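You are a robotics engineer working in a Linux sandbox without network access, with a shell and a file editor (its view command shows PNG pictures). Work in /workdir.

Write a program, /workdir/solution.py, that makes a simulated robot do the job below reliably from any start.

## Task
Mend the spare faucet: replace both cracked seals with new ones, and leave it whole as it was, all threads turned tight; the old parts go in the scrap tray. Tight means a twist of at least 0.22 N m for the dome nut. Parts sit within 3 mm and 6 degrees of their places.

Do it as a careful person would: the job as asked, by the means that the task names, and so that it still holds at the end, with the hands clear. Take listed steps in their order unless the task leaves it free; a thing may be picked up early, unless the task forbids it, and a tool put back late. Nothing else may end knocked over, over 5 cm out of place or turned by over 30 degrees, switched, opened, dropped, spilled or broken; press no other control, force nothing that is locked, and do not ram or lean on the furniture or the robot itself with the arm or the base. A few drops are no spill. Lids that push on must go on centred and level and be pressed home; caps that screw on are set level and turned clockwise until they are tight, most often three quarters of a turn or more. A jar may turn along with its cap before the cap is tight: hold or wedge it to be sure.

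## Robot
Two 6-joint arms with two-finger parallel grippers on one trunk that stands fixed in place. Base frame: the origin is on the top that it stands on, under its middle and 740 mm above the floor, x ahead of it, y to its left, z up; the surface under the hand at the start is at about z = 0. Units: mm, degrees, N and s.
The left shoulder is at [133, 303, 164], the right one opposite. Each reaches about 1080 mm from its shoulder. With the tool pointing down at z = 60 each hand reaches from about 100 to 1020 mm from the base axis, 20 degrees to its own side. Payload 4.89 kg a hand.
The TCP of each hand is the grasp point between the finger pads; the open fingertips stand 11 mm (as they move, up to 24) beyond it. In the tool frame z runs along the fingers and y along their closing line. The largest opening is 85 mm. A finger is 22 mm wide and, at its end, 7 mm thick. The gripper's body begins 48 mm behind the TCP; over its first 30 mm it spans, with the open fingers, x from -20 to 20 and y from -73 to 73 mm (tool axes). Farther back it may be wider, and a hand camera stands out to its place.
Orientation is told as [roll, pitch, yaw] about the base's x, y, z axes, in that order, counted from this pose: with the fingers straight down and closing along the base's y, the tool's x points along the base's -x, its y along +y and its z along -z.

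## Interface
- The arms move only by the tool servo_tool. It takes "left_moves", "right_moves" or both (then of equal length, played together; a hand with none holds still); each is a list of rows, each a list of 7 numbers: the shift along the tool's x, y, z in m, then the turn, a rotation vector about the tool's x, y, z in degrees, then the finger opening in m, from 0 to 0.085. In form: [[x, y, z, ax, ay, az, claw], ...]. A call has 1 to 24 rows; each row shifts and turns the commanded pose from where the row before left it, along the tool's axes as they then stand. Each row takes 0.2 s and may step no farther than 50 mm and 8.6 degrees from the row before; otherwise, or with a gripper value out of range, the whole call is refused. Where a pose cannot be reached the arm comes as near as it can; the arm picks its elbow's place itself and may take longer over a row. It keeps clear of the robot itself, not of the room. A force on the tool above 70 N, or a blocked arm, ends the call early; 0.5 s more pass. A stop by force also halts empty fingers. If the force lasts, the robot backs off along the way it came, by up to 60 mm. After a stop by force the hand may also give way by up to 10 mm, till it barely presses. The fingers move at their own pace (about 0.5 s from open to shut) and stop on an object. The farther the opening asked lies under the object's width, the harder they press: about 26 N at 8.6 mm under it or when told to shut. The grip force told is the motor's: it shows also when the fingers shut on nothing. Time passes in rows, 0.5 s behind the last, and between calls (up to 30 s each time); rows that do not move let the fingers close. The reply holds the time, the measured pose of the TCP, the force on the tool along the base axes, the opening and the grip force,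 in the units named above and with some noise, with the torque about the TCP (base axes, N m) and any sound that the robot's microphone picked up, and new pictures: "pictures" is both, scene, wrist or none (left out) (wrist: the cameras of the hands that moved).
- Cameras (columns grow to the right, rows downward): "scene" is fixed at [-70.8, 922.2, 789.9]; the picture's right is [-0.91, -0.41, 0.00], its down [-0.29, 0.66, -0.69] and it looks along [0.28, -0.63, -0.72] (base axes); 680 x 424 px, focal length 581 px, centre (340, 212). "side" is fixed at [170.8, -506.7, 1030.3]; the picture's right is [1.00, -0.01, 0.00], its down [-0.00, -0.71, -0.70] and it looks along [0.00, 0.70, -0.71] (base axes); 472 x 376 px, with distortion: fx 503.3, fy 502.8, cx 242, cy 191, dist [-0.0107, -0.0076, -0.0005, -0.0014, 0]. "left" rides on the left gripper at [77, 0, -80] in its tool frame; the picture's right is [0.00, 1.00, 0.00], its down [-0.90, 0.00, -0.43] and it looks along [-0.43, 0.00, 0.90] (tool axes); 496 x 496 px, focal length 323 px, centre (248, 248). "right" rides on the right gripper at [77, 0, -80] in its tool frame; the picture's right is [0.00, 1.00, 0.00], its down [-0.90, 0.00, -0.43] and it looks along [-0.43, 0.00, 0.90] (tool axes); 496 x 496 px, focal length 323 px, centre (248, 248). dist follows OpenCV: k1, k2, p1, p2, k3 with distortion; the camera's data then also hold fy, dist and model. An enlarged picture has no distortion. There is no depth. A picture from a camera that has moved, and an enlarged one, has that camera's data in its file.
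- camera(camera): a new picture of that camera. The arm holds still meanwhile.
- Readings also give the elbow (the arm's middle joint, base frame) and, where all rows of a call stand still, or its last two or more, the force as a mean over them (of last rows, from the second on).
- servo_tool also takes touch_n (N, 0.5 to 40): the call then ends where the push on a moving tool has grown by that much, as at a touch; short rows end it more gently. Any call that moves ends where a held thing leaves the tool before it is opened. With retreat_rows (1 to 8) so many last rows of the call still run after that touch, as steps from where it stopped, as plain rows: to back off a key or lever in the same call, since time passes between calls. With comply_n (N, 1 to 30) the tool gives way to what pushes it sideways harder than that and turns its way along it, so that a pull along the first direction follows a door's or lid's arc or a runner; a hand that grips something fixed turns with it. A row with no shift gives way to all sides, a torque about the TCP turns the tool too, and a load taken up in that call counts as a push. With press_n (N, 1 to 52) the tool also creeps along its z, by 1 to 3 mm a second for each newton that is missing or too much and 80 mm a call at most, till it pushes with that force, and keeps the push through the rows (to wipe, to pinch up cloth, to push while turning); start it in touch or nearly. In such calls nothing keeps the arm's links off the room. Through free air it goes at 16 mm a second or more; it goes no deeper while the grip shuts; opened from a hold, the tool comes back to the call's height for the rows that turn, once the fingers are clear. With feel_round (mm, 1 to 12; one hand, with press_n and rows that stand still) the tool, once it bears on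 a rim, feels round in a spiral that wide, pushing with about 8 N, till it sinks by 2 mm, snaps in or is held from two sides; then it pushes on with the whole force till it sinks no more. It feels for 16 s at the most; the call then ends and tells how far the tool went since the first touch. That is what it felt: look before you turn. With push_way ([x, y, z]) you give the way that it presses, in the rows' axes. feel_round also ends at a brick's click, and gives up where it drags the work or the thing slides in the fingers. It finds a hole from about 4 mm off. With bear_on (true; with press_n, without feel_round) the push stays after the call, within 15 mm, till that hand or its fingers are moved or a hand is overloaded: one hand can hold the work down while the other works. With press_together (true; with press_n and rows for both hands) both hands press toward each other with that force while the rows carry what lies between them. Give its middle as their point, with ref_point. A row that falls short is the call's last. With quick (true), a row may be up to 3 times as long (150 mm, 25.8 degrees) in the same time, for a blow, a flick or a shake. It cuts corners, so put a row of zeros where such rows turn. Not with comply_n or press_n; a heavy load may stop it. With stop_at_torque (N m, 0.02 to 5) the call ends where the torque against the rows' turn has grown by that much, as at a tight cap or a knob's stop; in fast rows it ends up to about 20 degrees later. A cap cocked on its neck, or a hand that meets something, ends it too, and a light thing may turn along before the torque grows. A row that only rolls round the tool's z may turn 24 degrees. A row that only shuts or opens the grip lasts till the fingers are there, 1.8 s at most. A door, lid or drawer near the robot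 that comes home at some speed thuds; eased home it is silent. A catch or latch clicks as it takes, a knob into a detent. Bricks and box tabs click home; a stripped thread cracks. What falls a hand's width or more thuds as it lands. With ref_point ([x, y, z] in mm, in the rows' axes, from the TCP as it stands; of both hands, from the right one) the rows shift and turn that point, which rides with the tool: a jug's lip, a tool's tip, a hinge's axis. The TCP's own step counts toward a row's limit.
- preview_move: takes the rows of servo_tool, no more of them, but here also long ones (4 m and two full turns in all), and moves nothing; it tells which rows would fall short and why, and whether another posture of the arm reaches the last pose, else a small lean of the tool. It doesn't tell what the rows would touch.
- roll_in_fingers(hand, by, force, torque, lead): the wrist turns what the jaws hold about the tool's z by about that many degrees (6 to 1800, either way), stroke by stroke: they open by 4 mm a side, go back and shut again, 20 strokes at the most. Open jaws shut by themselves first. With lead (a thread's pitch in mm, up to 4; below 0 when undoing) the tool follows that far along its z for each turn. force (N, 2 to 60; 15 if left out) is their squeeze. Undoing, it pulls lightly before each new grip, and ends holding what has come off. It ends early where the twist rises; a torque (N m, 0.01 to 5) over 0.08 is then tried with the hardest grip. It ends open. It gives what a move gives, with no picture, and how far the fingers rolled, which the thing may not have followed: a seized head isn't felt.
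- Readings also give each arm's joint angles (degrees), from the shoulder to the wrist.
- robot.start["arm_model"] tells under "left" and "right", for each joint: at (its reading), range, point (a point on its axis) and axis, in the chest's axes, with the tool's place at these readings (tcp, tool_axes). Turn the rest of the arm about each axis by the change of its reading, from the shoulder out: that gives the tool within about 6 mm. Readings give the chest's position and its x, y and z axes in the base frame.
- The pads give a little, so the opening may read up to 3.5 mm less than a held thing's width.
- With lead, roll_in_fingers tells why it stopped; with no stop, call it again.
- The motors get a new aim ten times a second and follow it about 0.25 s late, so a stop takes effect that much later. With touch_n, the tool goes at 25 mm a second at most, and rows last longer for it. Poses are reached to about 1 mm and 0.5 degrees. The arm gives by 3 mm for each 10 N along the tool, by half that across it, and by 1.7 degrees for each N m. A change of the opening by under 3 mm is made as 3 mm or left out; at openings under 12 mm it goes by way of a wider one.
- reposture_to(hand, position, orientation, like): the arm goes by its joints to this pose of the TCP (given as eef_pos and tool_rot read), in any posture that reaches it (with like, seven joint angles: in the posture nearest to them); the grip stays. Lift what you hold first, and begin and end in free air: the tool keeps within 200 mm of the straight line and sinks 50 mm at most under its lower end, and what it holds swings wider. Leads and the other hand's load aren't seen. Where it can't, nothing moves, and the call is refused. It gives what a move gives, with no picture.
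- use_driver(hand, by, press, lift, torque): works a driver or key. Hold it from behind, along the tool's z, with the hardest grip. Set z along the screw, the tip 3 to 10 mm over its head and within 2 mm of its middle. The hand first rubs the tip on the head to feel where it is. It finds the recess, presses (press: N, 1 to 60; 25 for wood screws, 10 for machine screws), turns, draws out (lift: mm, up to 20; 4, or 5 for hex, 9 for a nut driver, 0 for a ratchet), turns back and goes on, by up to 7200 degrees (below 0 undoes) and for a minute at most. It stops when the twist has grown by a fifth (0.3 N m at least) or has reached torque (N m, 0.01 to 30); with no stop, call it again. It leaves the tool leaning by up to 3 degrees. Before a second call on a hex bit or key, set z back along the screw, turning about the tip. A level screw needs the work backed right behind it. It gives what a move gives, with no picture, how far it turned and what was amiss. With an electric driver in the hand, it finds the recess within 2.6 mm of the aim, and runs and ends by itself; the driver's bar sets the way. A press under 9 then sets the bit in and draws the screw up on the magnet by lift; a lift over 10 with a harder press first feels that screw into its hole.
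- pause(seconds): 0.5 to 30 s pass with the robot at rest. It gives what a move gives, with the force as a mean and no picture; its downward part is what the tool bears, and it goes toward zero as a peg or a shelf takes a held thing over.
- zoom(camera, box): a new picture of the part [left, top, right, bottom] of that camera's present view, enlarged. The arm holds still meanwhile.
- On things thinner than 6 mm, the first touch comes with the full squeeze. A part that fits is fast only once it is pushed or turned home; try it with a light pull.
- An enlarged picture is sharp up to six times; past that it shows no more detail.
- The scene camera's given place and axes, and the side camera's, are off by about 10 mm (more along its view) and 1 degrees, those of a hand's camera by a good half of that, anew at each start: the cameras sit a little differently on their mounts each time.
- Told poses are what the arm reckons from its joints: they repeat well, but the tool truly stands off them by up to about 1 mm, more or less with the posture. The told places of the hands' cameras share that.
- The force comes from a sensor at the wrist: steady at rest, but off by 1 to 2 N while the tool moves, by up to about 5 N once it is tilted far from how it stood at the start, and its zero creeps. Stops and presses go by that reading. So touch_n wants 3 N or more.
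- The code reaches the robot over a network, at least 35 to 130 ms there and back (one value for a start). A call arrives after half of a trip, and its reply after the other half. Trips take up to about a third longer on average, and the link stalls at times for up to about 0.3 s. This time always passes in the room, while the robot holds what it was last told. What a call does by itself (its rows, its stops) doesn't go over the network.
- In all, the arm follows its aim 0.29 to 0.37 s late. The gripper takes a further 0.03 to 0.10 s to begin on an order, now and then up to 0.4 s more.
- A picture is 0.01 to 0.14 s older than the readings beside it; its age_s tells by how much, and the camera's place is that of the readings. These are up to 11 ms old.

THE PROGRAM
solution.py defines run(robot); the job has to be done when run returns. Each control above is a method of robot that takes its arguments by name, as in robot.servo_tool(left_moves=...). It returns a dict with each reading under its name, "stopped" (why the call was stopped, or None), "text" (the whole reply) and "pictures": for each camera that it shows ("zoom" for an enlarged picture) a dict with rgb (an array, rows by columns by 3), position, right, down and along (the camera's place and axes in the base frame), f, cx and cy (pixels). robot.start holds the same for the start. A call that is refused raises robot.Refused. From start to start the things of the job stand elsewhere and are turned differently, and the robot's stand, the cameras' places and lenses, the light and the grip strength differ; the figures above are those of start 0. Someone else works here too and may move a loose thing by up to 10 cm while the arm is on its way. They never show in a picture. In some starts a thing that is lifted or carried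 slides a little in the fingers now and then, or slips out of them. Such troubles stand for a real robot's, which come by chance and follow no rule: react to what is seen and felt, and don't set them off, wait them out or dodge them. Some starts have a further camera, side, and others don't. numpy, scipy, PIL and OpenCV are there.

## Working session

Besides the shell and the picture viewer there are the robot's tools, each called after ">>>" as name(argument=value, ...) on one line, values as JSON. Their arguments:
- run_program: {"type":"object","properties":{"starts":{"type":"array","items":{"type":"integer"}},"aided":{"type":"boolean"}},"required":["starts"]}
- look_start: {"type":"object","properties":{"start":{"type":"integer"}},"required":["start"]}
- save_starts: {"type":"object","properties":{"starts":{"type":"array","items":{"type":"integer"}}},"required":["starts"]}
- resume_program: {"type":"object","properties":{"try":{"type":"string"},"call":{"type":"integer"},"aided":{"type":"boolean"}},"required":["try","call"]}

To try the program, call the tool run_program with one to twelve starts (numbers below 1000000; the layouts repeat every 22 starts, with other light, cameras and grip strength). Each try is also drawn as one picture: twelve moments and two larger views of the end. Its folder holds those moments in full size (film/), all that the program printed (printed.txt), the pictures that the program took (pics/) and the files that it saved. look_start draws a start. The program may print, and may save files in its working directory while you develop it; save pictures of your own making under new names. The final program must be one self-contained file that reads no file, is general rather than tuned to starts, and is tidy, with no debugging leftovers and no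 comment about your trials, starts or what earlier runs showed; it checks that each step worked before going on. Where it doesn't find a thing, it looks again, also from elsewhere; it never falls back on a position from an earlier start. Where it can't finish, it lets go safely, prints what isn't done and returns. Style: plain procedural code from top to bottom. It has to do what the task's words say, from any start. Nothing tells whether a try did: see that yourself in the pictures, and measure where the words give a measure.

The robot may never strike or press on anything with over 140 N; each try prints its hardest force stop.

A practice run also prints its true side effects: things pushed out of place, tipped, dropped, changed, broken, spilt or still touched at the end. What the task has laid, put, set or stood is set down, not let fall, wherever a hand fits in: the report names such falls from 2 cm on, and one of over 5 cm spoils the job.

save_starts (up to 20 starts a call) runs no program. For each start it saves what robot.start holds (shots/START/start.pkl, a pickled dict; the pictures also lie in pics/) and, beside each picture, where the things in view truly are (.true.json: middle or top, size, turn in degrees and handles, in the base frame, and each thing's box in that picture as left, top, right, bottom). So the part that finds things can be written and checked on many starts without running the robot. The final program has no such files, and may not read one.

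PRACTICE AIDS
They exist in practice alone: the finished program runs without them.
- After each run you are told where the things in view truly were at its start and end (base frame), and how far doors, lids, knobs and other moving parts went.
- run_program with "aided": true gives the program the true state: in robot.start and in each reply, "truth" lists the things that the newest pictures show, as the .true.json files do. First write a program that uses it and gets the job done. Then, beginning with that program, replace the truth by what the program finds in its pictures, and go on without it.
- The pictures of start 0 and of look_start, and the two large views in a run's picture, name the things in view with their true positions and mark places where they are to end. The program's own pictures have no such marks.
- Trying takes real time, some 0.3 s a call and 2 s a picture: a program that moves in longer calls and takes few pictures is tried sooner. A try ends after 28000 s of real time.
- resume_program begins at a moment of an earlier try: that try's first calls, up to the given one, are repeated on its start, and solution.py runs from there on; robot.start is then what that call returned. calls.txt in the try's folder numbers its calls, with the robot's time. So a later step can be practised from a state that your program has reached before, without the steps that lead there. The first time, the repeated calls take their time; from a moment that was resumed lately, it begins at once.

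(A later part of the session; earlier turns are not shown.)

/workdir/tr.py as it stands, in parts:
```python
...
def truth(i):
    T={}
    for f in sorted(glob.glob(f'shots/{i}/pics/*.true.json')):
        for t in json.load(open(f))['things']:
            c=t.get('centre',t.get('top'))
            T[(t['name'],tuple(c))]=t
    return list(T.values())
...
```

```bash
cd /workdir; ls; cat lib0.py; cat exp.py; ls runs
```

```text
exp.py
lib0.py
mont.py
pics
runs
shots
solution.py
start0
tr.py
import numpy as np, pickle
from scipy.spatial.transform import Rotation as Rot
np.set_printoptions(precision=2,suppress=True,linewidth=200)
R0=np.diag([-1.,1.,-1.])
def rpy(r,p,y): return Rot.from_euler('xyz',[r,p,y],degrees=True).as_matrix()@R0
def to_rpy(R): return Rot.from_matrix(R@R0).as_euler('xyz',degrees=True)
class S: pass
G=S()
def init(robot):
    G.robot=robot; G.last=robot.start; G.grip={h:min(85.,robot.start[h+'_gripper_width']) for h in('left','right')}
def pose(h): return np.array(G.last[h+'_eef_pos']), rpy(*G.last[h+'_tool_rot'])
def show(r,h,tag=''):
    print(tag,'t',r['time_s'],'p',r[h+'_eef_pos'],'r',r[h+'_tool_rot'],'F',r[h+'_ft_force'],'T',r[h+'_torque'],'w',r[h+'_gripper_width'],r[h+'_gripper_force'],'q',r[h+'_joint angles'],'STOP',r['stopped'])
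    extra=[l for l in r['text'].split('\n') if not l.startswith(('time_s','left_','right_','chest'))]
    extra=[e for e in extra if "joints allow" not in e and e!=r["stopped"]]
    if extra: print('    ',extra)
def call(name,h=None,tag='',**k):
    r=getattr(G.robot,name)(**k)
    if 'left_eef_pos' in r: G.last=r
    if h: show(r,h,tag or name)
    return r
def rows_to(p0,Ra,p1,Rb,w,step=40,astep=8):
    rv=Rot.from_matrix(Ra.T@Rb).as_rotvec(degrees=True)
    n=int(max(1,np.ceil(np.linalg.norm(p1-p0)/step),np.ceil(np.linalg.norm(rv)/astep)))
    rows=[];R=Ra
    for i in range(n):
        d=R.T@(p1-p0)/n/1000
        rows.append([*map(float,d),*map(float,rv/n),w/1000])
        R=R@Rot.from_rotvec(rv/n,degrees=True).as_matrix()
    return rows
def move(h,p=None,R=None,w=None,step=40,astep=8,tag='move',**k):
    p0,Ra=pose(h)
    p=p0 if p is None else np.array(p,float); R=Ra if R is None else R
    if w is not None: G.grip[h]=w
    rows=rows_to(p0,Ra,p,R,G.grip[h],step,astep)
    for i in range(0,len(rows),24):
        r=call('servo_tool',h,tag,**{h+'_moves':rows[i:i+24]},**k)
        if r['stopped']: break
    return r
def grip(h,w,n=1,**k):
    G.grip[h]=w
    return call('servo_tool',h,'grip%g'%w,**{h+'_moves':[[0,0,0,0,0,0,w/1000]]*n},**k)
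def rel(h,d,rv=(0,0,0),n=1,tag='rel',**k):
    return call('servo_tool',h,tag,**{h+'_moves':[[*[float(v)/1000/n for v in d],*[float(v)/n for v in rv],G.grip[h]/1000]]*n},**k)
def proj(c,P):
    d=np.asarray(P,float)-c['position']
    z=d@c['along']; return np.stack([c['cx']+c['f']*(d@c['right'])/z,c['cy']+c['f']*(d@c['down'])/z],-1)
def handcam(h):
    p,R=pose(h)
    return dict(position=p+R@[77,0,-80],right=R@[0,1,0],down=R@[-.9026,0,-.4305],along=R@[-.4305,0,.9026],f=322.8,cx=248,cy=248)
def zoom_at(h,P,rad,cam=None):
    c=cam or handcam(h); u,v=proj(c,P); s=rad*c['f']/((np.array(P)-c['position'])@c['along'])
    s=max(s,20)
    return G.robot.zoom(camera=h,box=[int(max(0,u-s)),int(max(0,v-s)),int(min(496,u+s)),int(min(496,v+s))])
def thing(name,r=None):
    return [t for t in (r or G.robot.start)['truth'] if t['name']==name]
def look_R(cam_dir,up_hint=None):
    pass
def tr(names=('dome nut','cracked seal','swivel spout','seal'),cam='left',allseals=False):
    r=G.robot.camera(camera=cam)
    print('   TRUTH','; '.join(f"{t['name']} {t['centre']} y{t['yaw']} t{t['tilt']}" for t in r.get('truth',[]) if t['name'] in names and not (t['name']=='seal' and t['centre'][2]==5 and not allseals)))
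    return r
def long_rows(h,poses,w):
    p0,Ra=pose(h); rows=[]
    for p,R in poses:
        p=np.array(p,float)
        rv=Rot.from_matrix(Ra.T@R).as_rotvec(degrees=True)
        rows.append([*map(float,Ra.T@(p-p0)/1000),*map(float,rv),w/1000]); p0,Ra=p,R
    return rows
def preview(h,poses,w):
    return G.robot.preview_move(**{h+'_moves':long_rows(h,poses,w)})
def dirv(a): return np.array([np.cos(np.radians(a)),np.sin(np.radians(a)),0])
def rot(ax,a): return Rot.from_rotvec(np.array(ax,float)*a,degrees=True).as_matrix()
def brief(h,name,near,tag=''):
    r=G.robot.camera(camera=h)
    ts=[t for t in r.get('truth',[]) if t['name']==name]
    t=min(ts,key=lambda t:np.linalg.norm(np.array(t['centre'])-near)) if ts else None
    p=pose(h)[0]
    print(tag,'p',p,'w',G.last[h+'_gripper_width'],G.last[h+'_gripper_force'],'F',G.last[h+'_ft_force'],'obj',t and (t['centre'],t['tilt'],np.round(np.array(t['centre'])-p,1)),(G.last['stopped'] or '')[:60])
    return t
def q(h,d,n=1,rv=(0,0,0),**k):
    return call('servo_tool',None,**{h+'_moves':[[*[float(v)/1000/n for v in d],*[float(v)/n for v in rv],G.grip[h]/1000]]*n},**k)
def go(h,p,w,step=10,**k):
    G.grip[h]=w
    return call('servo_tool',None,left_moves=rows_to(*pose(h),np.array(p,float),rpy(0,0,0),w,step),**k)
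def obj(name,near):
    r=G.robot.camera(camera='left')
    ts=[t for t in r.get('truth',[]) if t['name']==name]
    return min(ts,key=lambda t:np.linalg.norm(np.array(t['centre'])-near))
def put_back(h,C):
    for k in range(4):
        t=obj('cracked seal',C)
        if np.hypot(*(np.array(t['centre'])-C)[:2])>8: return False
        if t['centre'][2]<51: return True
        if t['centre'][2]>118:
            go(h,[255,620,72],G.grip[h],6,touch_n=12); go(h,pose(h)[0],50)
        else:
            go(h,pose(h)[0],50)
            go(h,[255,620,t['centre'][2]+10],50); go(h,pose(h)[0],30); q(h,[0,0,-8],2)
            go(h,[255,620,72],30,6,touch_n=12); go(h,pose(h)[0],50)
    return False
def run(robot):
    init(robot)
    h='left'; G.grip[h]=50
    C=np.array([255,620,80])
    for w,n,w2 in ((35.5,2,35.5),(35,2,35),(35,4,35),(34.5,2,34.5),(35,1,35),(35.5,2,32),(35,2,32),(34,1,34),(34,4,34),(34,2,34),(30,4,30),(0,2,0)):
        go(h,[255,620,66.8],50)
        G.grip[h]=w; q(h,[0,0,0])
        q(h,[0,0,-40],4)
        t0=obj('cracked seal',C); d0=t0['centre'][2]-pose(h)[0][2]; s0=(G.last[h+'_gripper_width'],G.last[h+'_gripper_force'])
        rows=[[0,0,-.05/n,0,0,0,(w if i<n/2 else w2)/1000] for i in range(n)]
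        G.grip[h]=w2
        call('servo_tool',None,left_moves=rows)
        t=obj('cracked seal',C); d=t['centre'][2]-pose(h)[0][2]
        print('w',w,'n',n,w2,'before',round(d0,1),s0,'after',round(d,1),t['tilt'],G.last[h+'_gripper_width'],G.last[h+'_gripper_force'],'z',pose(h)[0][2],(G.last['stopped'] or '')[:50])
        if w<30: return
        if not put_back(h,C): print('lost'); return
003_start7
004_start7
005_start7
006_start7
007_start7
008_start7
009_start7
010_start7
011_start7
012_start0
013_start7
014_start7
015_start7
016_start7
017_start7
018_start7
```

View /workdir/start0/pics/000_scene.png

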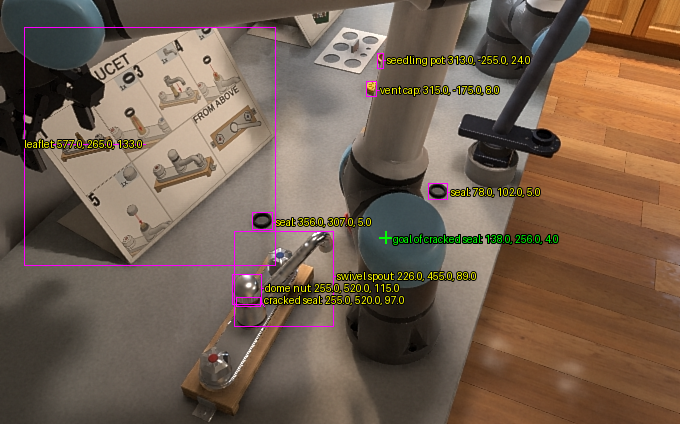

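```bash
cd /workdir; cat tr.py; cat mont.py; python3 -c "
import pickle,json,glob,numpy as np
from tr import truth
for i in range(22):
    t=truth(i)
    s=pickle.load(open(f'shots/{i}/start.pkl','rb'))
    print(i,'L',s['left_eef_pos'],s['left_tool_rot'],'q1',s['left_joint angles'][0],'R',s['right_eef_pos'],list(s['pictures']))
    print('    ',t)
" | cut -c1-900 | head -80
```

```text
import json,glob,pickle,sys
import numpy as np
def truth(i):
    T={}
    for f in sorted(glob.glob(f'shots/{i}/pics/*.true.json')):
        for t in json.load(open(f))['things']:
            c=t.get('centre',t.get('top'))
            T[(t['name'],tuple(c))]=t
    return list(T.values())
if __name__=='__main__':
  for i in range(24):
    d=pickle.load(open(f'shots/{i}/start.pkl','rb'))
    print('==',i,list(d['pictures']), d['left_eef_pos'],d['right_eef_pos'],'scene',d['pictures']['scene']['position'], 'base',d['arm_model']['left']['point'][0],d['arm_model']['right']['point'][0], d['chest position'])
    print('  ', '; '.join(f"{t['name']} {[int(v) for v in t.get('centre',t.get('top'))]} y{int(t['yaw'])}" for t in sorted(truth(i),key=lambda t:t['name'])))
import sys
from PIL import Image, ImageDraw
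def mont(files,out,cols=2,scale=1.0,label=True):
    ims=[Image.open(f).convert('RGB') for f in files]
    if scale!=1: ims=[i.resize((int(i.width*scale),int(i.height*scale)),Image.LANCZOS) for i in ims]
    w=max(i.width for i in ims);h=max(i.height for i in ims)
    W=Image.new('RGB',(w*cols,h*((len(ims)+cols-1)//cols)))
    d=ImageDraw.Draw(W)
    for j,i in enumerate(ims):
        W.paste(i,((j%cols)*w,(j//cols)*h))
        if label: d.text(((j%cols)*w+3,(j//cols)*h+3),'/'.join(files[j].split('/')[1::2]),fill=(255,255,0))
    W.save(out)
if __name__=='__main__':
    mont(sys.argv[4:],sys.argv[1],int(sys.argv[2]),float(sys.argv[3]))
0 L [493.7, 531.7, 313.5] [0.0, 0.1, 0.0] q1 -31.8 R [385.8, 41.1, 335.1] ['scene', 'right', 'left', 'side']
     [{'name': 'seal', 'centre': [78.0, 102.0, 5.0], 'size': [36.0, 36.0, 10.0], 'yaw': 112.0, 'tilt': 0, 'foot_top_z': [0.0, 10.0], 'box': [193, 308, 210, 323]}, {'name': 'swivel spout', 'centre': [226.0, 455.0, 89.0], 'size': [188.0, 46.0, 78.0], 'yaw': -114.0, 'tilt': 0, 'foot_top_z': [50.0, 128.0], 'box': [249, 163, 279, 198]}, {'name': 'seal', 'centre': [356.0, 307.0, 5.0], 'size': [36.0, 36.0, 10.0], 'yaw': 36.0, 'tilt': 0, 'foot_top_z': [0.0, 10.0], 'box': [306, 239, 320, 251]}, {'name': 'dome nut', 'centre': [255.0, 520.0, 115.0], 'size': [40.0, 40.0, 27.0], 'yaw': -90.0, 'tilt': 0, 'foot_top_z': [102.0, 129.0], 'box': [264, 152, 279, 167]}, {'name': 'cracked seal', 'centre': [255.0, 520.0, 97.0], 'size': [36.0, 36.0, 10.0], 'yaw': -90.0, 'tilt': 0, 'foot_top_z': [92.0, 102.0], 'box': [265, 165, 278, 169]}, {'name': 'fix scrap', 'top': [138.0, 256.0, 4.0], 'size': [124.0, 94.0], 
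1 L [347.2, 846.2, 312.8] [0.0, 0.0, 0.0] q1 -71.2 R [386.3, 42.3, 332.1] ['scene', 'right', 'left', 'side']
     [{'name': 'seal', 'centre': [445.0, 573.0, 5.0], 'size': [36.0, 36.0, 10.0], 'yaw': -29.0, 'tilt': 0, 'foot_top_z': [0.0, 10.0], 'box': [239, 130, 250, 140]}, {'name': 'swivel spout', 'centre': [226.0, 555.0, 89.0], 'size': [188.0, 46.0, 78.0], 'yaw': -114.0, 'tilt': 0, 'foot_top_z': [50.0, 128.0], 'box': [171, 130, 186, 152]}, {'name': 'seal', 'centre': [226.0, 7.0, 5.0], 'size': [36.0, 36.0, 10.0], 'yaw': 22.0, 'tilt': 0, 'foot_top_z': [0.0, 10.0], 'box': [322, 315, 340, 333]}, {'name': 'dome nut', 'centre': [255.0, 620.0, 115.0], 'size': [40.0, 40.0, 27.0], 'yaw': -90.0, 'tilt': 0, 'foot_top_z': [102.0, 129.0], 'box': [170, 118, 184, 133]}, {'name': 'cracked seal', 'centre': [255.0, 620.0, 97.0], 'size': [36.0, 36.0, 10.0], 'yaw': -90.0, 'tilt': 0, 'foot_top_z': [92.0, 102.0], 'box': [172, 131, 184, 135]}, {'name': 'fix scrap', 'top': [205.0, 379.0, 4.0], 'size': [124.0, 94.0], '
2 L [406.6, 503.2, 342.2] [0.0, 0.0, -0.1] q1 -35.6 R [380.8, 75.8, 392.4] ['scene', 'right', 'left', 'side']
     [{'name': 'seal', 'centre': [391.0, 203.0, 5.0], 'size': [36.0, 36.0, 10.0], 'yaw': -143.0, 'tilt': 0, 'foot_top_z': [0.0, 10.0], 'box': [139, 211, 157, 225]}, {'name': 'swivel spout', 'centre': [226.0, 455.0, 89.0], 'size': [188.0, 46.0, 78.0], 'yaw': -114.0, 'tilt': 0, 'foot_top_z': [50.0, 128.0], 'box': [268, 196, 295, 294]}, {'name': 'seal', 'centre': [360.0, 386.0, 5.0], 'size': [36.0, 36.0, 10.0], 'yaw': -31.0, 'tilt': 0, 'foot_top_z': [0.0, 10.0], 'box': [185, 262, 205, 279]}, {'name': 'dome nut', 'centre': [255.0, 520.0, 115.0], 'size': [40.0, 40.0, 27.0], 'yaw': -90.0, 'tilt': 0, 'foot_top_z': [102.0, 129.0], 'box': [271, 245, 297, 271]}, {'name': 'cracked seal',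 'centre': [255.0, 520.0, 97.0], 'size': [36.0, 36.0, 10.0], 'yaw': -90.0, 'tilt': 0, 'foot_top_z': [92.0, 102.0], 'box': [272, 266, 295, 274]}, {'name': 'fix scrap', 'top': [147.0, 213.0, 4.0], 'size': [124.0, 94.0
3 L [413.7, 458.6, 339.5] [0.0, -0.2, 0.0] q1 -28.5 R [561.4, 3.0, 326.2] ['scene', 'right', 'left', 'side']
     [{'name': 'seal', 'centre': [342.0, 36.0, 5.0], 'size': [36.0, 36.0, 10.0], 'yaw': -170.0, 'tilt': 0, 'foot_top_z': [0.0, 10.0], 'box': [225, 331, 230, 346]}, {'name': 'swivel spout', 'centre': [226.0, 455.0, 89.0], 'size': [188.0, 46.0, 78.0], 'yaw': -114.0, 'tilt': 0, 'foot_top_z': [50.0, 128.0], 'box': [254, 162, 309, 194]}, {'name': 'seal', 'centre': [146.0, 144.0, 5.0], 'size': [36.0, 36.0, 10.0], 'yaw': -133.0, 'tilt': 0, 'foot_top_z': [0.0, 10.0], 'box': [187, 254, 201, 268]}, {'name': 'dome nut', 'centre': [255.0, 520.0, 115.0], 'size': [40.0, 40.0, 27.0], 'yaw': -90.0, 'tilt': 0, 'foot_top_z': [102.0, 129.0], 'box': [295, 152, 311, 168]}, {'name': 'fix scrap', 'top': [162.0, 296.0, 4.0], 'size': [124.0, 94.0], 'yaw': -8.0}, {'name': 'leaflet', 'centre': [423.0, 327.0, 133.0], 'size': [420.0, 193.0, 265.0], 'yaw': -94.0, 'tilt': 0, 'foot_top_z': [0.0, 265.0], 'box': [256, 15
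4 L [349.3, 439.0, 310.5] [0.0, 0.0, 0.0] q1 -31.2 R [383.8, 60.0, 329.5] ['scene', 'right', 'left', 'side']
     [{'name': 'seal', 'centre': [106.0, 59.0, 5.0], 'size': [36.0, 36.0, 10.0], 'yaw': -153.0, 'tilt': 0, 'foot_top_z': [0.0, 10.0], 'box': [218, 323, 235, 341]}, {'name': 'swivel spout', 'centre': [226.0, 455.0, 89.0], 'size': [188.0, 46.0, 78.0], 'yaw': -114.0, 'tilt': 0, 'foot_top_z': [50.0, 128.0], 'box': [293, 164, 333, 204]}, {'name': 'seal', 'centre': [147.0, 155.0, 5.0], 'size': [36.0, 36.0, 10.0], 'yaw': -96.0, 'tilt': 0, 'foot_top_z': [0.0, 10.0], 'box': [248, 288, 264, 304]}, {'name': 'dome nut', 'centre': [255.0, 520.0, 115.0], 'size': [40.0, 40.0, 27.0], 'yaw': -90.0, 'tilt': 0, 'foot_top_z': [102.0, 129.0], 'box': [318, 153, 335, 169]}, {'name': 'cracked seal', 'centre': [255.0, 520.0, 97.0], 'size': [36.0, 36.0, 10.0], 'yaw': -90.0, 'tilt': 0, 'foot_top_z': [92.0, 102.0], 'box': [318, 165, 332, 171]}, {'name': 'fix scrap', 'top': [219.0, 295.0, 4.0], 'size': [124.0, 94.0]
5 L [332.6, 451.8, 362.6] [0.0, 0.0, -0.1] q1 -35.9 R [561.1, 8.1, 307.6] ['scene', 'right', 'left', 'side']
     [{'name': 'seal', 'centre': [99.0, 157.0, 5.0], 'size': [36.0, 36.0, 10.0], 'yaw': -112.0, 'tilt': 0, 'foot_top_z': [0.0, 10.0], 'box': [292, 231, 305, 244]}, {'name': 'swivel spout', 'centre': [226.0, 455.0, 89.0], 'size': [188.0, 46.0, 78.0], 'yaw': -114.0, 'tilt': 0, 'foot_top_z': [50.0, 128.0], 'box': [125, 236, 214, 304]}, {'name': 'seal', 'centre': [58.0, 274.0, 5.0], 'size': [36.0, 36.0, 10.0], 'yaw': -44.0, 'tilt': 0, 'foot_top_z': [0.0, 10.0], 'box': [289, 266, 300, 281]}, {'name': 'dome nut', 'centre': [255.0, 520.0, 115.0], 'size': [40.0, 40.0, 27.0], 'yaw': -90.0, 'tilt': 0, 'foot_top_z': [102.0, 129.0], 'box': [124, 259, 147, 282]}, {'name': 'cracked seal',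 'centre': [255.0, 520.0, 97.0], 'size': [36.0, 36.0, 10.0], 'yaw': -90.0, 'tilt': 0, 'foot_top_z': [92.0, 102.0], 'box': [127, 276, 147, 285]}, {'name': 'fix scrap', 'top': [301.0, 252.0, 4.0], 'size': [124.0, 94.0],
6 L [346.8, 844.9, 387.5] [0.0, 0.1, 0.0] q1 -71.2 R [466.4, 89.9, 344.3] ['scene', 'right', 'left', 'side']
     [{'name': 'seal', 'centre': [333.0, 39.0, 5.0], 'size': [36.0, 36.0, 10.0], 'yaw': 118.0, 'tilt': 0, 'foot_top_z': [0.0, 10.0], 'box': [331, 178, 342, 187]}, {'name': 'swivel spout', 'centre': [226.0, 555.0, 89.0], 'size': [188.0, 46.0, 78.0], 'yaw': -114.0, 'tilt': 0, 'foot_top_z': [50.0, 128.0], 'box': [194, 242, 269, 282]}, {'name': 'seal', 'centre': [347.0, 164.0, 5.0], 'size': [36.0, 36.0, 10.0], 'yaw': -50.0, 'tilt': 0, 'foot_top_z': [0.0, 10.0]}, {'name': 'dome nut', 'centre': [255.0, 620.0, 115.0], 'size': [40.0, 40.0, 27.0], 'yaw': -90.0, 'tilt': 0, 'foot_top_z': [102.0, 129.0], 'box': [193, 249, 212, 267]}, {'name': 'cracked seal', 'centre': [255.0, 620.0, 97.0], 'size': [36.0, 36.0, 10.0], 'yaw': -90.0, 'tilt': 0, 'foot_top_z': [92.0, 102.0], 'box': [195, 264, 210, 269]}, {'name': 'fix scrap', 'top': [315.0, 302.0, 4.0], 'size': [124.0, 94.0], 'yaw': 167.0}, {'name': 'ven
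7 L [347.6, 848.5, 391.8] [-0.1, 0.0, 0.0] q1 -71.2 R [387.9, 16.8, 383.9] ['scene', 'right', 'left', 'side']
     [{'name': 'seal', 'centre': [336.0, 232.0, 5.0], 'size': [36.0, 36.0, 10.0], 'yaw': -139.0, 'tilt': 0, 'foot_top_z': [0.0, 10.0], 'box': [114, 185, 131, 198]}, {'name': 'swivel spout', 'centre': [226.0, 555.0, 89.0], 'size': [188.0, 46.0, 78.0], 'yaw': -114.0, 'tilt': 0, 'foot_top_z': [50.0, 128.0], 'box': [233, 185, 267, 281]}, {'name': 'seal', 'centre': [325.0, 151.0, 5.0], 'size': [36.0, 36.0, 10.0], 'yaw': 162.0, 'tilt': 0, 'foot_top_z': [0.0, 10.0], 'box': [105, 166, 121, 178]}, {'name': 'dome nut', 'centre': [255.0, 620.0, 115.0], 'size': [40.0, 40.0, 27.0], 'yaw': -90.0, 'tilt': 0, 'foot_top_z': [102.0, 129.0], 'box': [241, 232, 267, 258]}, {'name': 'cracked seal', 'centre': [255.0, 620.0, 97.0], 'size': [36.0, 36.0, 10.0], 'yaw': -90.0, 'tilt': 0, 'foot_top_z': [92.0, 102.0], 'box': [243, 253, 265, 261]}, {'name': 'fix scrap', 'top': [255.0, 396.0, 4.0], 'size': [124.0, 94.0
8 L [536.2, 588.5, 357.9] [0.0, 0.0, 0.0] q1 -35.0 R [383.3, 63.1, 410.7] ['scene', 'right', 'left', 'side']
     [{'name': 'seal', 'centre': [247.0, 336.0, 5.0], 'size': [36.0, 36.0, 10.0], 'yaw': 76.0, 'tilt': 0, 'foot_top_z': [0.0, 10.0], 'box': [251, 251, 263, 262]}, {'name': 'swivel spout', 'centre': [226.0, 455.0, 89.0], 'size': [188.0, 46.0, 78.0], 'yaw': -114.0, 'tilt': 0, 'foot_top_z': [50.0, 128.0], 'box': [201, 237, 274, 301]}, {'name': 'seal', 'centre': [334.0, 74.0, 5.0], 'size': [36.0, 36.0, 10.0], 'yaw': -114.0, 'tilt': 0, 'foot_top_z': [0.0, 10.0], 'box': [263, 188, 274, 197]}, {'name': 'dome nut', 'centre': [255.0, 520.0, 115.0], 'size': [40.0, 40.0, 27.0], 'yaw': -90.0, 'tilt': 0, 'foot_top_z': [102.0, 129.0], 'box': [201, 261, 221, 282]}, {'name': 'cracked seal',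 'centre': [255.0, 520.0, 97.0], 'size': [36.0, 36.0, 10.0], 'yaw': -90.0, 'tilt': 0, 'foot_top_z': [92.0, 102.0], 'box': [203, 278, 221, 285]}, {'name': 'fix scrap', 'top': [153.0, 208.0, 4.0], 'size': [124.0, 94.0],
9 L [257.8, 398.9, 400.2] [0.0, 0.0, 0.0] q1 -36.2 R [383.8, 56.5, 348.5] ['scene', 'right', 'left', 'side']
     [{'name': 'seal', 'centre': [307.0, 328.0, 5.0], 'size': [36.0, 36.0, 10.0], 'yaw': -157.0, 'tilt': 0, 'foot_top_z': [0.0, 10.0], 'box': [254, 217, 268, 230]}, {'name': 'swivel spout', 'centre': [226.0, 455.0, 89.0], 'size': [188.0, 46.0, 78.0], 'yaw': -114.0, 'tilt': 0, 'foot_top_z': [50.0, 128.0], 'box': [196, 164, 212, 182]}, {'name': 'seal', 'centre': [238.0, 283.0, 5.0], 'size': [36.0, 36.0, 10.0], 'yaw': 22.0, 'tilt': 0, 'foot_top_z': [0.0, 10.0], 'box': [242, 239, 257, 253]}, {'name': 'dome nut', 'centre': [255.0, 520.0, 115.0], 'size': [40.0, 40.0, 27.0], 'yaw': -90.0, 'tilt': 0, 'foot_top_z': [102.0, 129.0], 'box': [195, 152, 211, 167]}, {'name': 'cracked seal', 'centre': [255.0, 520.0, 97.0], 'size': [36.0, 36.0, 10.0], 'yaw': -90.0, 'tilt': 0, 'foot_top_z': [92.0, 102.0], 'box': [197, 165, 210, 170]}, {'name': 'fix scrap', 'top': [145.0, 167.0, 4.0], 'size': [124.0, 94.0]
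10 L [266.9, 392.6, 384.4] [0.0, 0.0, 0.0] q1 -32.4 R [473.8, 30.3, 402.7] ['scene', 'right', 'left', 'side']
     [{'name': 'seal', 'centre': [86.0, 200.0, 5.0], 'size': [36.0, 36.0, 10.0], 'yaw': -116.0, 'tilt': 0, 'foot_top_z': [0.0, 10.0], 'box': [183, 189, 201, 205]}, {'name': 'swivel spout', 'centre': [226.0, 455.0, 89.0], 'size': [188.0, 46.0, 78.0], 'yaw': -114.0, 'tilt': 0, 'foot_top_z': [50.0, 128.0], 'box': [281, 108, 352, 141]}, {'name': 'seal', 'centre': [183.0, -100.0, 5.0], 'size': [36.0, 36.0, 10.0], 'yaw': 30.0, 'tilt': 0, 'foot_top_z': [0.0, 10.0], 'box': [111, 319, 136, 343]}, {'name': 'dome nut', 'centre': [255.0, 520.0, 115.0], 'size': [40.0, 40.0, 27.0], 'yaw': -90.0, 'tilt': 0, 'foot_top_z': [102.0, 129.0], 'box': [335, 92, 354, 111]}, {'name': 'cracked seal', 'centre': [255.0, 520.0, 97.0], 'size': [36.0, 36.0, 10.0], 'yaw': -90.0, 'tilt': 0, 'foot_top_z': [92.0, 102.0], 'box': [336, 107, 351, 115]}, {'name': 'fix scrap', 'top': [212.0, 274.0, 4.0], 'size': [124.0, 94.0],
11 L [345.7, 842.3, 367.9] [-0.1, 0.0, 0.0] q1 -71.2 R [472.5, 46.6, 395.6] ['scene', 'right', 'left', 'side']
     [{'name': 'seal', 'centre': [345.0, 178.0, 5.0], 'size': [36.0, 36.0, 10.0], 'yaw': 90.0, 'tilt': 0, 'foot_top_z': [0.0, 10.0], 'box': [256, 332, 273, 344]}, {'name': 'swivel spout', 'centre': [226.0, 555.0, 89.0], 'size': [188.0, 46.0, 78.0], 'yaw': -114.0, 'tilt': 0, 'foot_top_z': [50.0, 128.0], 'box': [246, 150, 289, 181]}, {'name': 'seal', 'centre': [392.0, 404.0, 5.0], 'size': [36.0, 36.0, 10.0], 'yaw': 3.0, 'tilt': 0, 'foot_top_z': [0.0, 10.0], 'box': [302, 248, 318, 263]}, {'name': 'dome nut', 'centre': [255.0, 620.0, 115.0], 'size': [40.0, 40.0, 27.0], 'yaw': -90.0, 'tilt': 0, 'foot_top_z': [102.0, 129.0], 'box': [273, 139, 291, 156]}, {'name': 'cracked seal',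 'centre': [255.0, 620.0, 97.0], 'size': [36.0, 36.0, 10.0], 'yaw': -90.0, 'tilt': 0, 'foot_top_z': [92.0, 102.0], 'box': [274, 152, 288, 157]}, {'name': 'fix scrap', 'top': [184.0, 312.0, 4.0], 'size': [124.0, 94.0], '
12 L [260.6, 396.9, 308.4] [0.0, 0.0, -0.1] q1 -35.0 R [383.4, 59.4, 352.4] ['scene', 'right', 'left', 'side']
     [{'name': 'seal', 'centre': [175.0, 320.0, 5.0], 'size': [36.0, 36.0, 10.0], 'yaw': 129.0, 'tilt': 0, 'foot_top_z': [0.0, 10.0], 'box': [202, 231, 216, 244]}, {'name': 'swivel spout', 'centre': [226.0, 455.0, 89.0], 'size': [188.0, 46.0, 78.0], 'yaw': -114.0, 'tilt': 0, 'foot_top_z': [50.0, 128.0], 'box': [196, 132, 216, 174]}, {'name': 'seal', 'centre': [31.0, 171.0, 5.0], 'size': [36.0, 36.0, 10.0], 'yaw': -10.0, 'tilt': 0, 'foot_top_z': [0.0, 10.0], 'box': [153, 316, 174, 336]}, {'name': 'dome nut', 'centre': [255.0, 520.0, 115.0], 'size': [40.0, 40.0, 27.0], 'yaw': -90.0, 'tilt': 0, 'foot_top_z': [102.0, 129.0], 'box': [195, 119, 214, 138]}, {'name': 'cracked seal', 'centre': [255.0, 520.0, 97.0], 'size': [36.0, 36.0, 10.0], 'yaw': -90.0, 'tilt': 0, 'foot_top_z': [92.0, 102.0], 'box': [198, 133, 213, 139]}, {'name': 'fix scrap', 'top': [312.0, 261.0, 4.0], 'size': [124.0, 94.0],
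13 L [346.2, 844.3, 304.1] [-0.1, 0.0, 0.0] q1 -71.2 R [384.7, 52.9, 311.2] ['scene', 'right', 'left', 'side']
     [{'name': 'seal', 'centre': [170.0, 367.0, 5.0], 'size': [36.0, 36.0, 10.0], 'yaw': 100.0, 'tilt': 0, 'foot_top_z': [0.0, 10.0], 'box': [184, 211, 198, 219]}, {'name': 'swivel spout', 'centre': [226.0, 555.0, 89.0], 'size': [188.0, 46.0, 78.0], 'yaw': -114.0, 'tilt': 0, 'foot_top_z': [50.0, 128.0], 'box': [220, 150, 282, 177]}, {'name': 'seal', 'centre': [235.0, 278.0, 5.0], 'size': [36.0, 36.0, 10.0], 'yaw': 71.0, 'tilt': 0, 'foot_top_z': [0.0, 10.0], 'box': [179, 243, 193, 257]}, {'name': 'dome nut', 'centre': [255.0, 620.0, 115.0], 'size': [40.0, 40.0, 27.0], 'yaw': -90.0, 'tilt': 0, 'foot_top_z': [102.0, 129.0], 'box': [267, 138, 283, 154]}, {'name': 'cracked seal', 'centre': [255.0, 620.0, 97.0], 'size': [36.0, 36.0, 10.0], 'yaw': -90.0, 'tilt': 0, 'foot_top_z': [92.0, 102.0], 'box': [268, 152, 281, 156]}, {'name': 'fix scrap', 'top': [302.0, 415.0, 4.0], 'size': [124.0, 94.0],
14 L [392.0, 483.6, 358.6] [-0.1, 0.2, 0.0] q1 -34.2 R [560.3, 29.8, 319.1] ['scene', 'right', 'left', 'side']
     [{'name': 'seal', 'centre': [212.0, 191.0, 5.0], 'size': [36.0, 36.0, 10.0], 'yaw': -64.0, 'tilt': 0, 'foot_top_z': [0.0, 10.0], 'box': [202, 272, 220, 289]}, {'name': 'swivel spout', 'centre': [226.0, 455.0, 89.0], 'size': [188.0, 46.0, 78.0], 'yaw': -114.0, 'tilt': 0, 'foot_top_z': [50.0, 128.0], 'box': [112, 163, 139, 200]}, {'name': 'seal', 'centre': [346.0, 91.0, 5.0], 'size': [36.0, 36.0, 10.0], 'yaw': 82.0, 'tilt': 0, 'foot_top_z': [0.0, 10.0], 'box': [277, 258, 294, 275]}, {'name': 'dome nut', 'centre': [255.0, 520.0, 115.0], 'size': [40.0, 40.0, 27.0], 'yaw': -90.0, 'tilt': 0, 'foot_top_z': [102.0, 129.0], 'box': [109, 152, 128, 170]}, {'name': 'cracked seal',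 'centre': [255.0, 520.0, 97.0], 'size': [36.0, 36.0, 10.0], 'yaw': -90.0, 'tilt': 0, 'foot_top_z': [92.0, 102.0], 'box': [113, 164, 128, 171]}, {'name': 'fix scrap', 'top': [347.0, 335.0, 4.0], 'size': [124.0, 94.0], 
15 L [335.5, 449.8, 401.5] [0.0, 0.0, 0.0] q1 -35.1 R [466.3, 88.1, 335.9] ['scene', 'right', 'left', 'side']
     [{'name': 'seal', 'centre': [347.0, 113.0, 5.0], 'size': [36.0, 36.0, 10.0], 'yaw': -28.0, 'tilt': 0, 'foot_top_z': [0.0, 10.0], 'box': [286, 239, 300, 253]}, {'name': 'swivel spout', 'centre': [226.0, 455.0, 89.0], 'size': [188.0, 46.0, 78.0], 'yaw': -114.0, 'tilt': 0, 'foot_top_z': [50.0, 128.0], 'box': [147, 164, 175, 197]}, {'name': 'seal', 'centre': [103.0, 179.0, 5.0], 'size': [36.0, 36.0, 10.0], 'yaw': -150.0, 'tilt': 0, 'foot_top_z': [0.0, 10.0], 'box': [202, 289, 217, 304]}, {'name': 'dome nut', 'centre': [255.0, 520.0, 115.0], 'size': [40.0, 40.0, 27.0], 'yaw': -90.0, 'tilt': 0, 'foot_top_z': [102.0, 129.0], 'box': [146, 153, 162, 169]}, {'name': 'fix scrap', 'top': [164.0, 304.0, 4.0], 'size': [124.0, 94.0], 'yaw': -179.0}, {'name': 'leaflet', 'centre': [587.0, 252.0, 133.0], 'size': [420.0, 193.0, 265.0], 'yaw': -99.0, 'tilt': 0, 'foot_top_z': [0.0, 265.0], 'box': [235, 
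16 L [502.3, 577.6, 347.9] [0.0, 0.0, 0.0] q1 -36.2 R [386.8, 39.2, 314.3] ['scene', 'right', 'left', 'side']
     [{'name': 'seal', 'centre': [323.0, 191.0, 5.0], 'size': [36.0, 36.0, 10.0], 'yaw': 120.0, 'tilt': 0, 'foot_top_z': [0.0, 10.0]}, {'name': 'swivel spout', 'centre': [226.0, 455.0, 89.0], 'size': [188.0, 46.0, 78.0], 'yaw': -114.0, 'tilt': 0, 'foot_top_z': [50.0, 128.0], 'box': [157, 224, 242, 272]}, {'name': 'seal', 'centre': [162.0, 50.0, 5.0], 'size': [36.0, 36.0, 10.0], 'yaw': 6.0, 'tilt': 0, 'foot_top_z': [0.0, 10.0], 'box': [333, 190, 348, 202]}, {'name': 'dome nut', 'centre': [255.0, 520.0, 115.0], 'size': [40.0, 40.0, 27.0], 'yaw': -90.0, 'tilt': 0, 'foot_top_z': [102.0, 129.0], 'box': [155, 235, 176, 256]}, {'name': 'cracked seal', 'centre': [255.0, 520.0, 97.0], 'size': [36.0, 36.0, 10.0], 'yaw': -90.0, 'tilt': 0, 'foot_top_z': [92.0, 102.0], 'box': [160, 250, 175, 258]}, {'name': 'fix scrap', 'top': [181.0, 221.0, 4.0], 'size': [124.0, 94.0], 'yaw': 165.0}, {'name': 'spare
17 L [347.1, 845.3, 371.0] [-0.1, 0.0, 0.0] q1 -71.1 R [558.6, 52.3, 304.7] ['scene', 'right', 'left', 'side']
     [{'name': 'seal', 'centre': [140.0, 133.0, 5.0], 'size': [36.0, 36.0, 10.0], 'yaw': 69.0, 'tilt': 0, 'foot_top_z': [0.0, 10.0], 'box': [208, 288, 221, 302]}, {'name': 'swivel spout', 'centre': [226.0, 555.0, 89.0], 'size': [188.0, 46.0, 78.0], 'yaw': -114.0, 'tilt': 0, 'foot_top_z': [50.0, 128.0], 'box': [276, 142, 304, 167]}, {'name': 'seal', 'centre': [390.0, 116.0, 5.0], 'size': [36.0, 36.0, 10.0], 'yaw': 90.0, 'tilt': 0, 'foot_top_z': [0.0, 10.0], 'box': [299, 317, 313, 332]}, {'name': 'dome nut', 'centre': [255.0, 620.0, 115.0], 'size': [40.0, 40.0, 27.0], 'yaw': -90.0, 'tilt': 0, 'foot_top_z': [102.0, 129.0], 'box': [291, 132, 305, 147]}, {'name': 'cracked seal',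 'centre': [255.0, 620.0, 97.0], 'size': [36.0, 36.0, 10.0], 'yaw': -90.0, 'tilt': 0, 'foot_top_z': [92.0, 102.0]}, {'name': 'fix scrap', 'top': [229.0, 354.0, 4.0], 'size': [124.0, 94.0], 'yaw': -56.0}, {'name': 'leaf
18 L [315.2, 788.3, 333.9] [0.0, 0.0, 0.0] q1 -72.7 R [387.2, 29.6, 347.1] ['scene', 'right', 'left', 'side']
     [{'name': 'seal', 'centre': [339.0, 251.0, 5.0], 'size': [36.0, 36.0, 10.0], 'yaw': -21.0, 'tilt': 0, 'foot_top_z': [0.0, 10.0], 'box': [284, 199, 290, 208]}, {'name': 'swivel spout', 'centre': [226.0, 555.0, 89.0], 'size': [188.0, 46.0, 78.0], 'yaw': -114.0, 'tilt': 0, 'foot_top_z': [50.0, 128.0], 'box': [183, 155, 198, 166]}, {'name': 'seal', 'centre': [104.0, 144.0, 5.0], 'size': [36.0, 36.0, 10.0], 'yaw': 167.0, 'tilt': 0, 'foot_top_z': [0.0, 10.0], 'box': [263, 254, 275, 265]}, {'name': 'dome nut', 'centre': [255.0, 620.0, 115.0], 'size': [40.0, 40.0, 27.0], 'yaw': -90.0, 'tilt': 0, 'foot_top_z': [102.0, 129.0], 'box': [182, 146, 193, 156]}, {'name': 'cracked seal', 'centre': [255.0, 620.0, 97.0], 'size': [36.0, 36.0, 10.0], 'yaw': -90.0, 'tilt': 0, 'foot_top_z': [92.0, 102.0]}, {'name': 'fix scrap', 'top': [199.0, 324.0, 4.0], 'size': [124.0, 94.0], 'yaw': 41.0}, {'name': 'ven
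19 L [346.6, 843.6, 394.4] [0.0, 0.0, 0.0] q1 -71.2 R [467.0, 82.8, 310.6] ['scene', 'right', 'left', 'side']
     [{'name': 'seal', 'centre': [207.0, 427.0, 5.0], 'size': [36.0, 36.0, 10.0], 'yaw': 160.0, 'tilt': 0, 'foot_top_z': [0.0, 10.0], 'box': [231, 218, 244, 230]}, {'name': 'swivel spout', 'centre': [226.0, 555.0, 89.0], 'size': [188.0, 46.0, 78.0], 'yaw': -114.0, 'tilt': 0, 'foot_top_z': [50.0, 128.0], 'box': [245, 175, 311, 197]}, {'name': 'seal', 'centre': [259.0, 300.0, 5.0], 'size': [36.0, 36.0, 10.0], 'yaw': 120.0, 'tilt': 0, 'foot_top_z': [0.0, 10.0], 'box': [206, 257, 220, 271]}, {'name': 'dome nut', 'centre': [255.0, 620.0, 115.0], 'size': [40.0, 40.0, 27.0], 'yaw': -90.0, 'tilt': 0, 'foot_top_z': [102.0, 129.0], 'box': [297, 166, 313, 182]}, {'name': 'cracked seal', 'centre': [255.0, 620.0, 97.0], 'size': [36.0, 36.0, 10.0], 'yaw': -90.0, 'tilt': 0, 'foot_top_z': [92.0, 102.0]}, {'name': 'fix scrap', 'top': [141.0, 181.0, 4.0], 'size': [124.0, 94.0], 'yaw': 89.0}, {'name': 'ven
20 L [404.8, 496.9, 357.1] [0.0, 0.0, 0.0] q1 -34.9 R [560.4, 21.7, 304.3] ['scene', 'right', 'left', 'side']
     [{'name': 'seal', 'centre': [365.0, 87.0, 5.0], 'size': [36.0, 36.0, 10.0], 'yaw': -174.0, 'tilt': 0, 'foot_top_z': [0.0, 10.0], 'box': [277, 186, 291, 198]}, {'name': 'swivel spout', 'centre': [226.0, 455.0, 89.0], 'size': [188.0, 46.0, 78.0], 'yaw': -114.0, 'tilt': 0, 'foot_top_z': [50.0, 128.0], 'box': [159, 273, 255, 331]}, {'name': 'seal', 'centre': [167.0, 227.0, 5.0], 'size': [36.0, 36.0, 10.0], 'yaw': 115.0, 'tilt': 0, 'foot_top_z': [0.0, 10.0]}, {'name': 'dome nut', 'centre': [255.0, 520.0, 115.0], 'size': [40.0, 40.0, 27.0], 'yaw': -90.0, 'tilt': 0, 'foot_top_z': [102.0, 129.0], 'box': [157, 290, 181, 314]}, {'name': 'cracked seal', 'centre': [255.0, 520.0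, 97.0], 'size': [36.0, 36.0, 10.0], 'yaw': -90.0, 'tilt': 0, 'foot_top_z': [92.0, 102.0], 'box': [161, 307, 180, 316]}, {'name': 'fix scrap', 'top': [288.0, 204.0, 4.0], 'size': [124.0, 94.0], 'yaw': -23.0}, {'name': 'le
21 L [261.3, 397.0, 414.0] [0.2, 0.0, -0.2] q1 -34.7 R [386.8, 41.0, 397.9] ['scene', 'right', 'left', 'side']
     [{'name': 'seal', 'centre': [97.0, 91.0, 5.0], 'size': [36.0, 36.0, 10.0], 'yaw': 124.0, 'tilt': 0, 'foot_top_z': [0.0, 10.0], 'box': [269, 267, 275, 277]}, {'name': 'swivel spout', 'centre': [226.0, 455.0, 89.0], 'size': [188.0, 46.0, 78.0], 'yaw': -114.0, 'tilt': 0, 'foot_top_z': [50.0, 128.0], 'box': [203, 167, 223, 184]}, {'name': 'seal', 'centre': [214.0, -73.0, 5.0], 'size': [36.0, 36.0, 10.0], 'yaw': 0.0, 'tilt': 0, 'foot_top_z': [0.0, 10.0], 'box': [324, 273, 336, 284]}, {'name': 'dome nut', 'centre': [255.0, 520.0, 115.0], 'size': [40.0, 40.0, 27.0], 'yaw': -90.0, 'tilt': 0, 'foot_top_z': [102.0, 129.0], 'box': [203, 158, 214, 169]}, {'name': 'fix scrap', 'top': [226.0, 246.0, 4.0], 'size': [124.0, 94.0], 'yaw': -151.0}, {'name': 'leaflet', 'centre': [455.0, 307.0, 133.0], 'size': [420.0, 193.0, 265.0], 'yaw': -93.0, 'tilt': 0, 'foot_top_z': [0.0, 265.0], 'box': [240, 97, 3
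```

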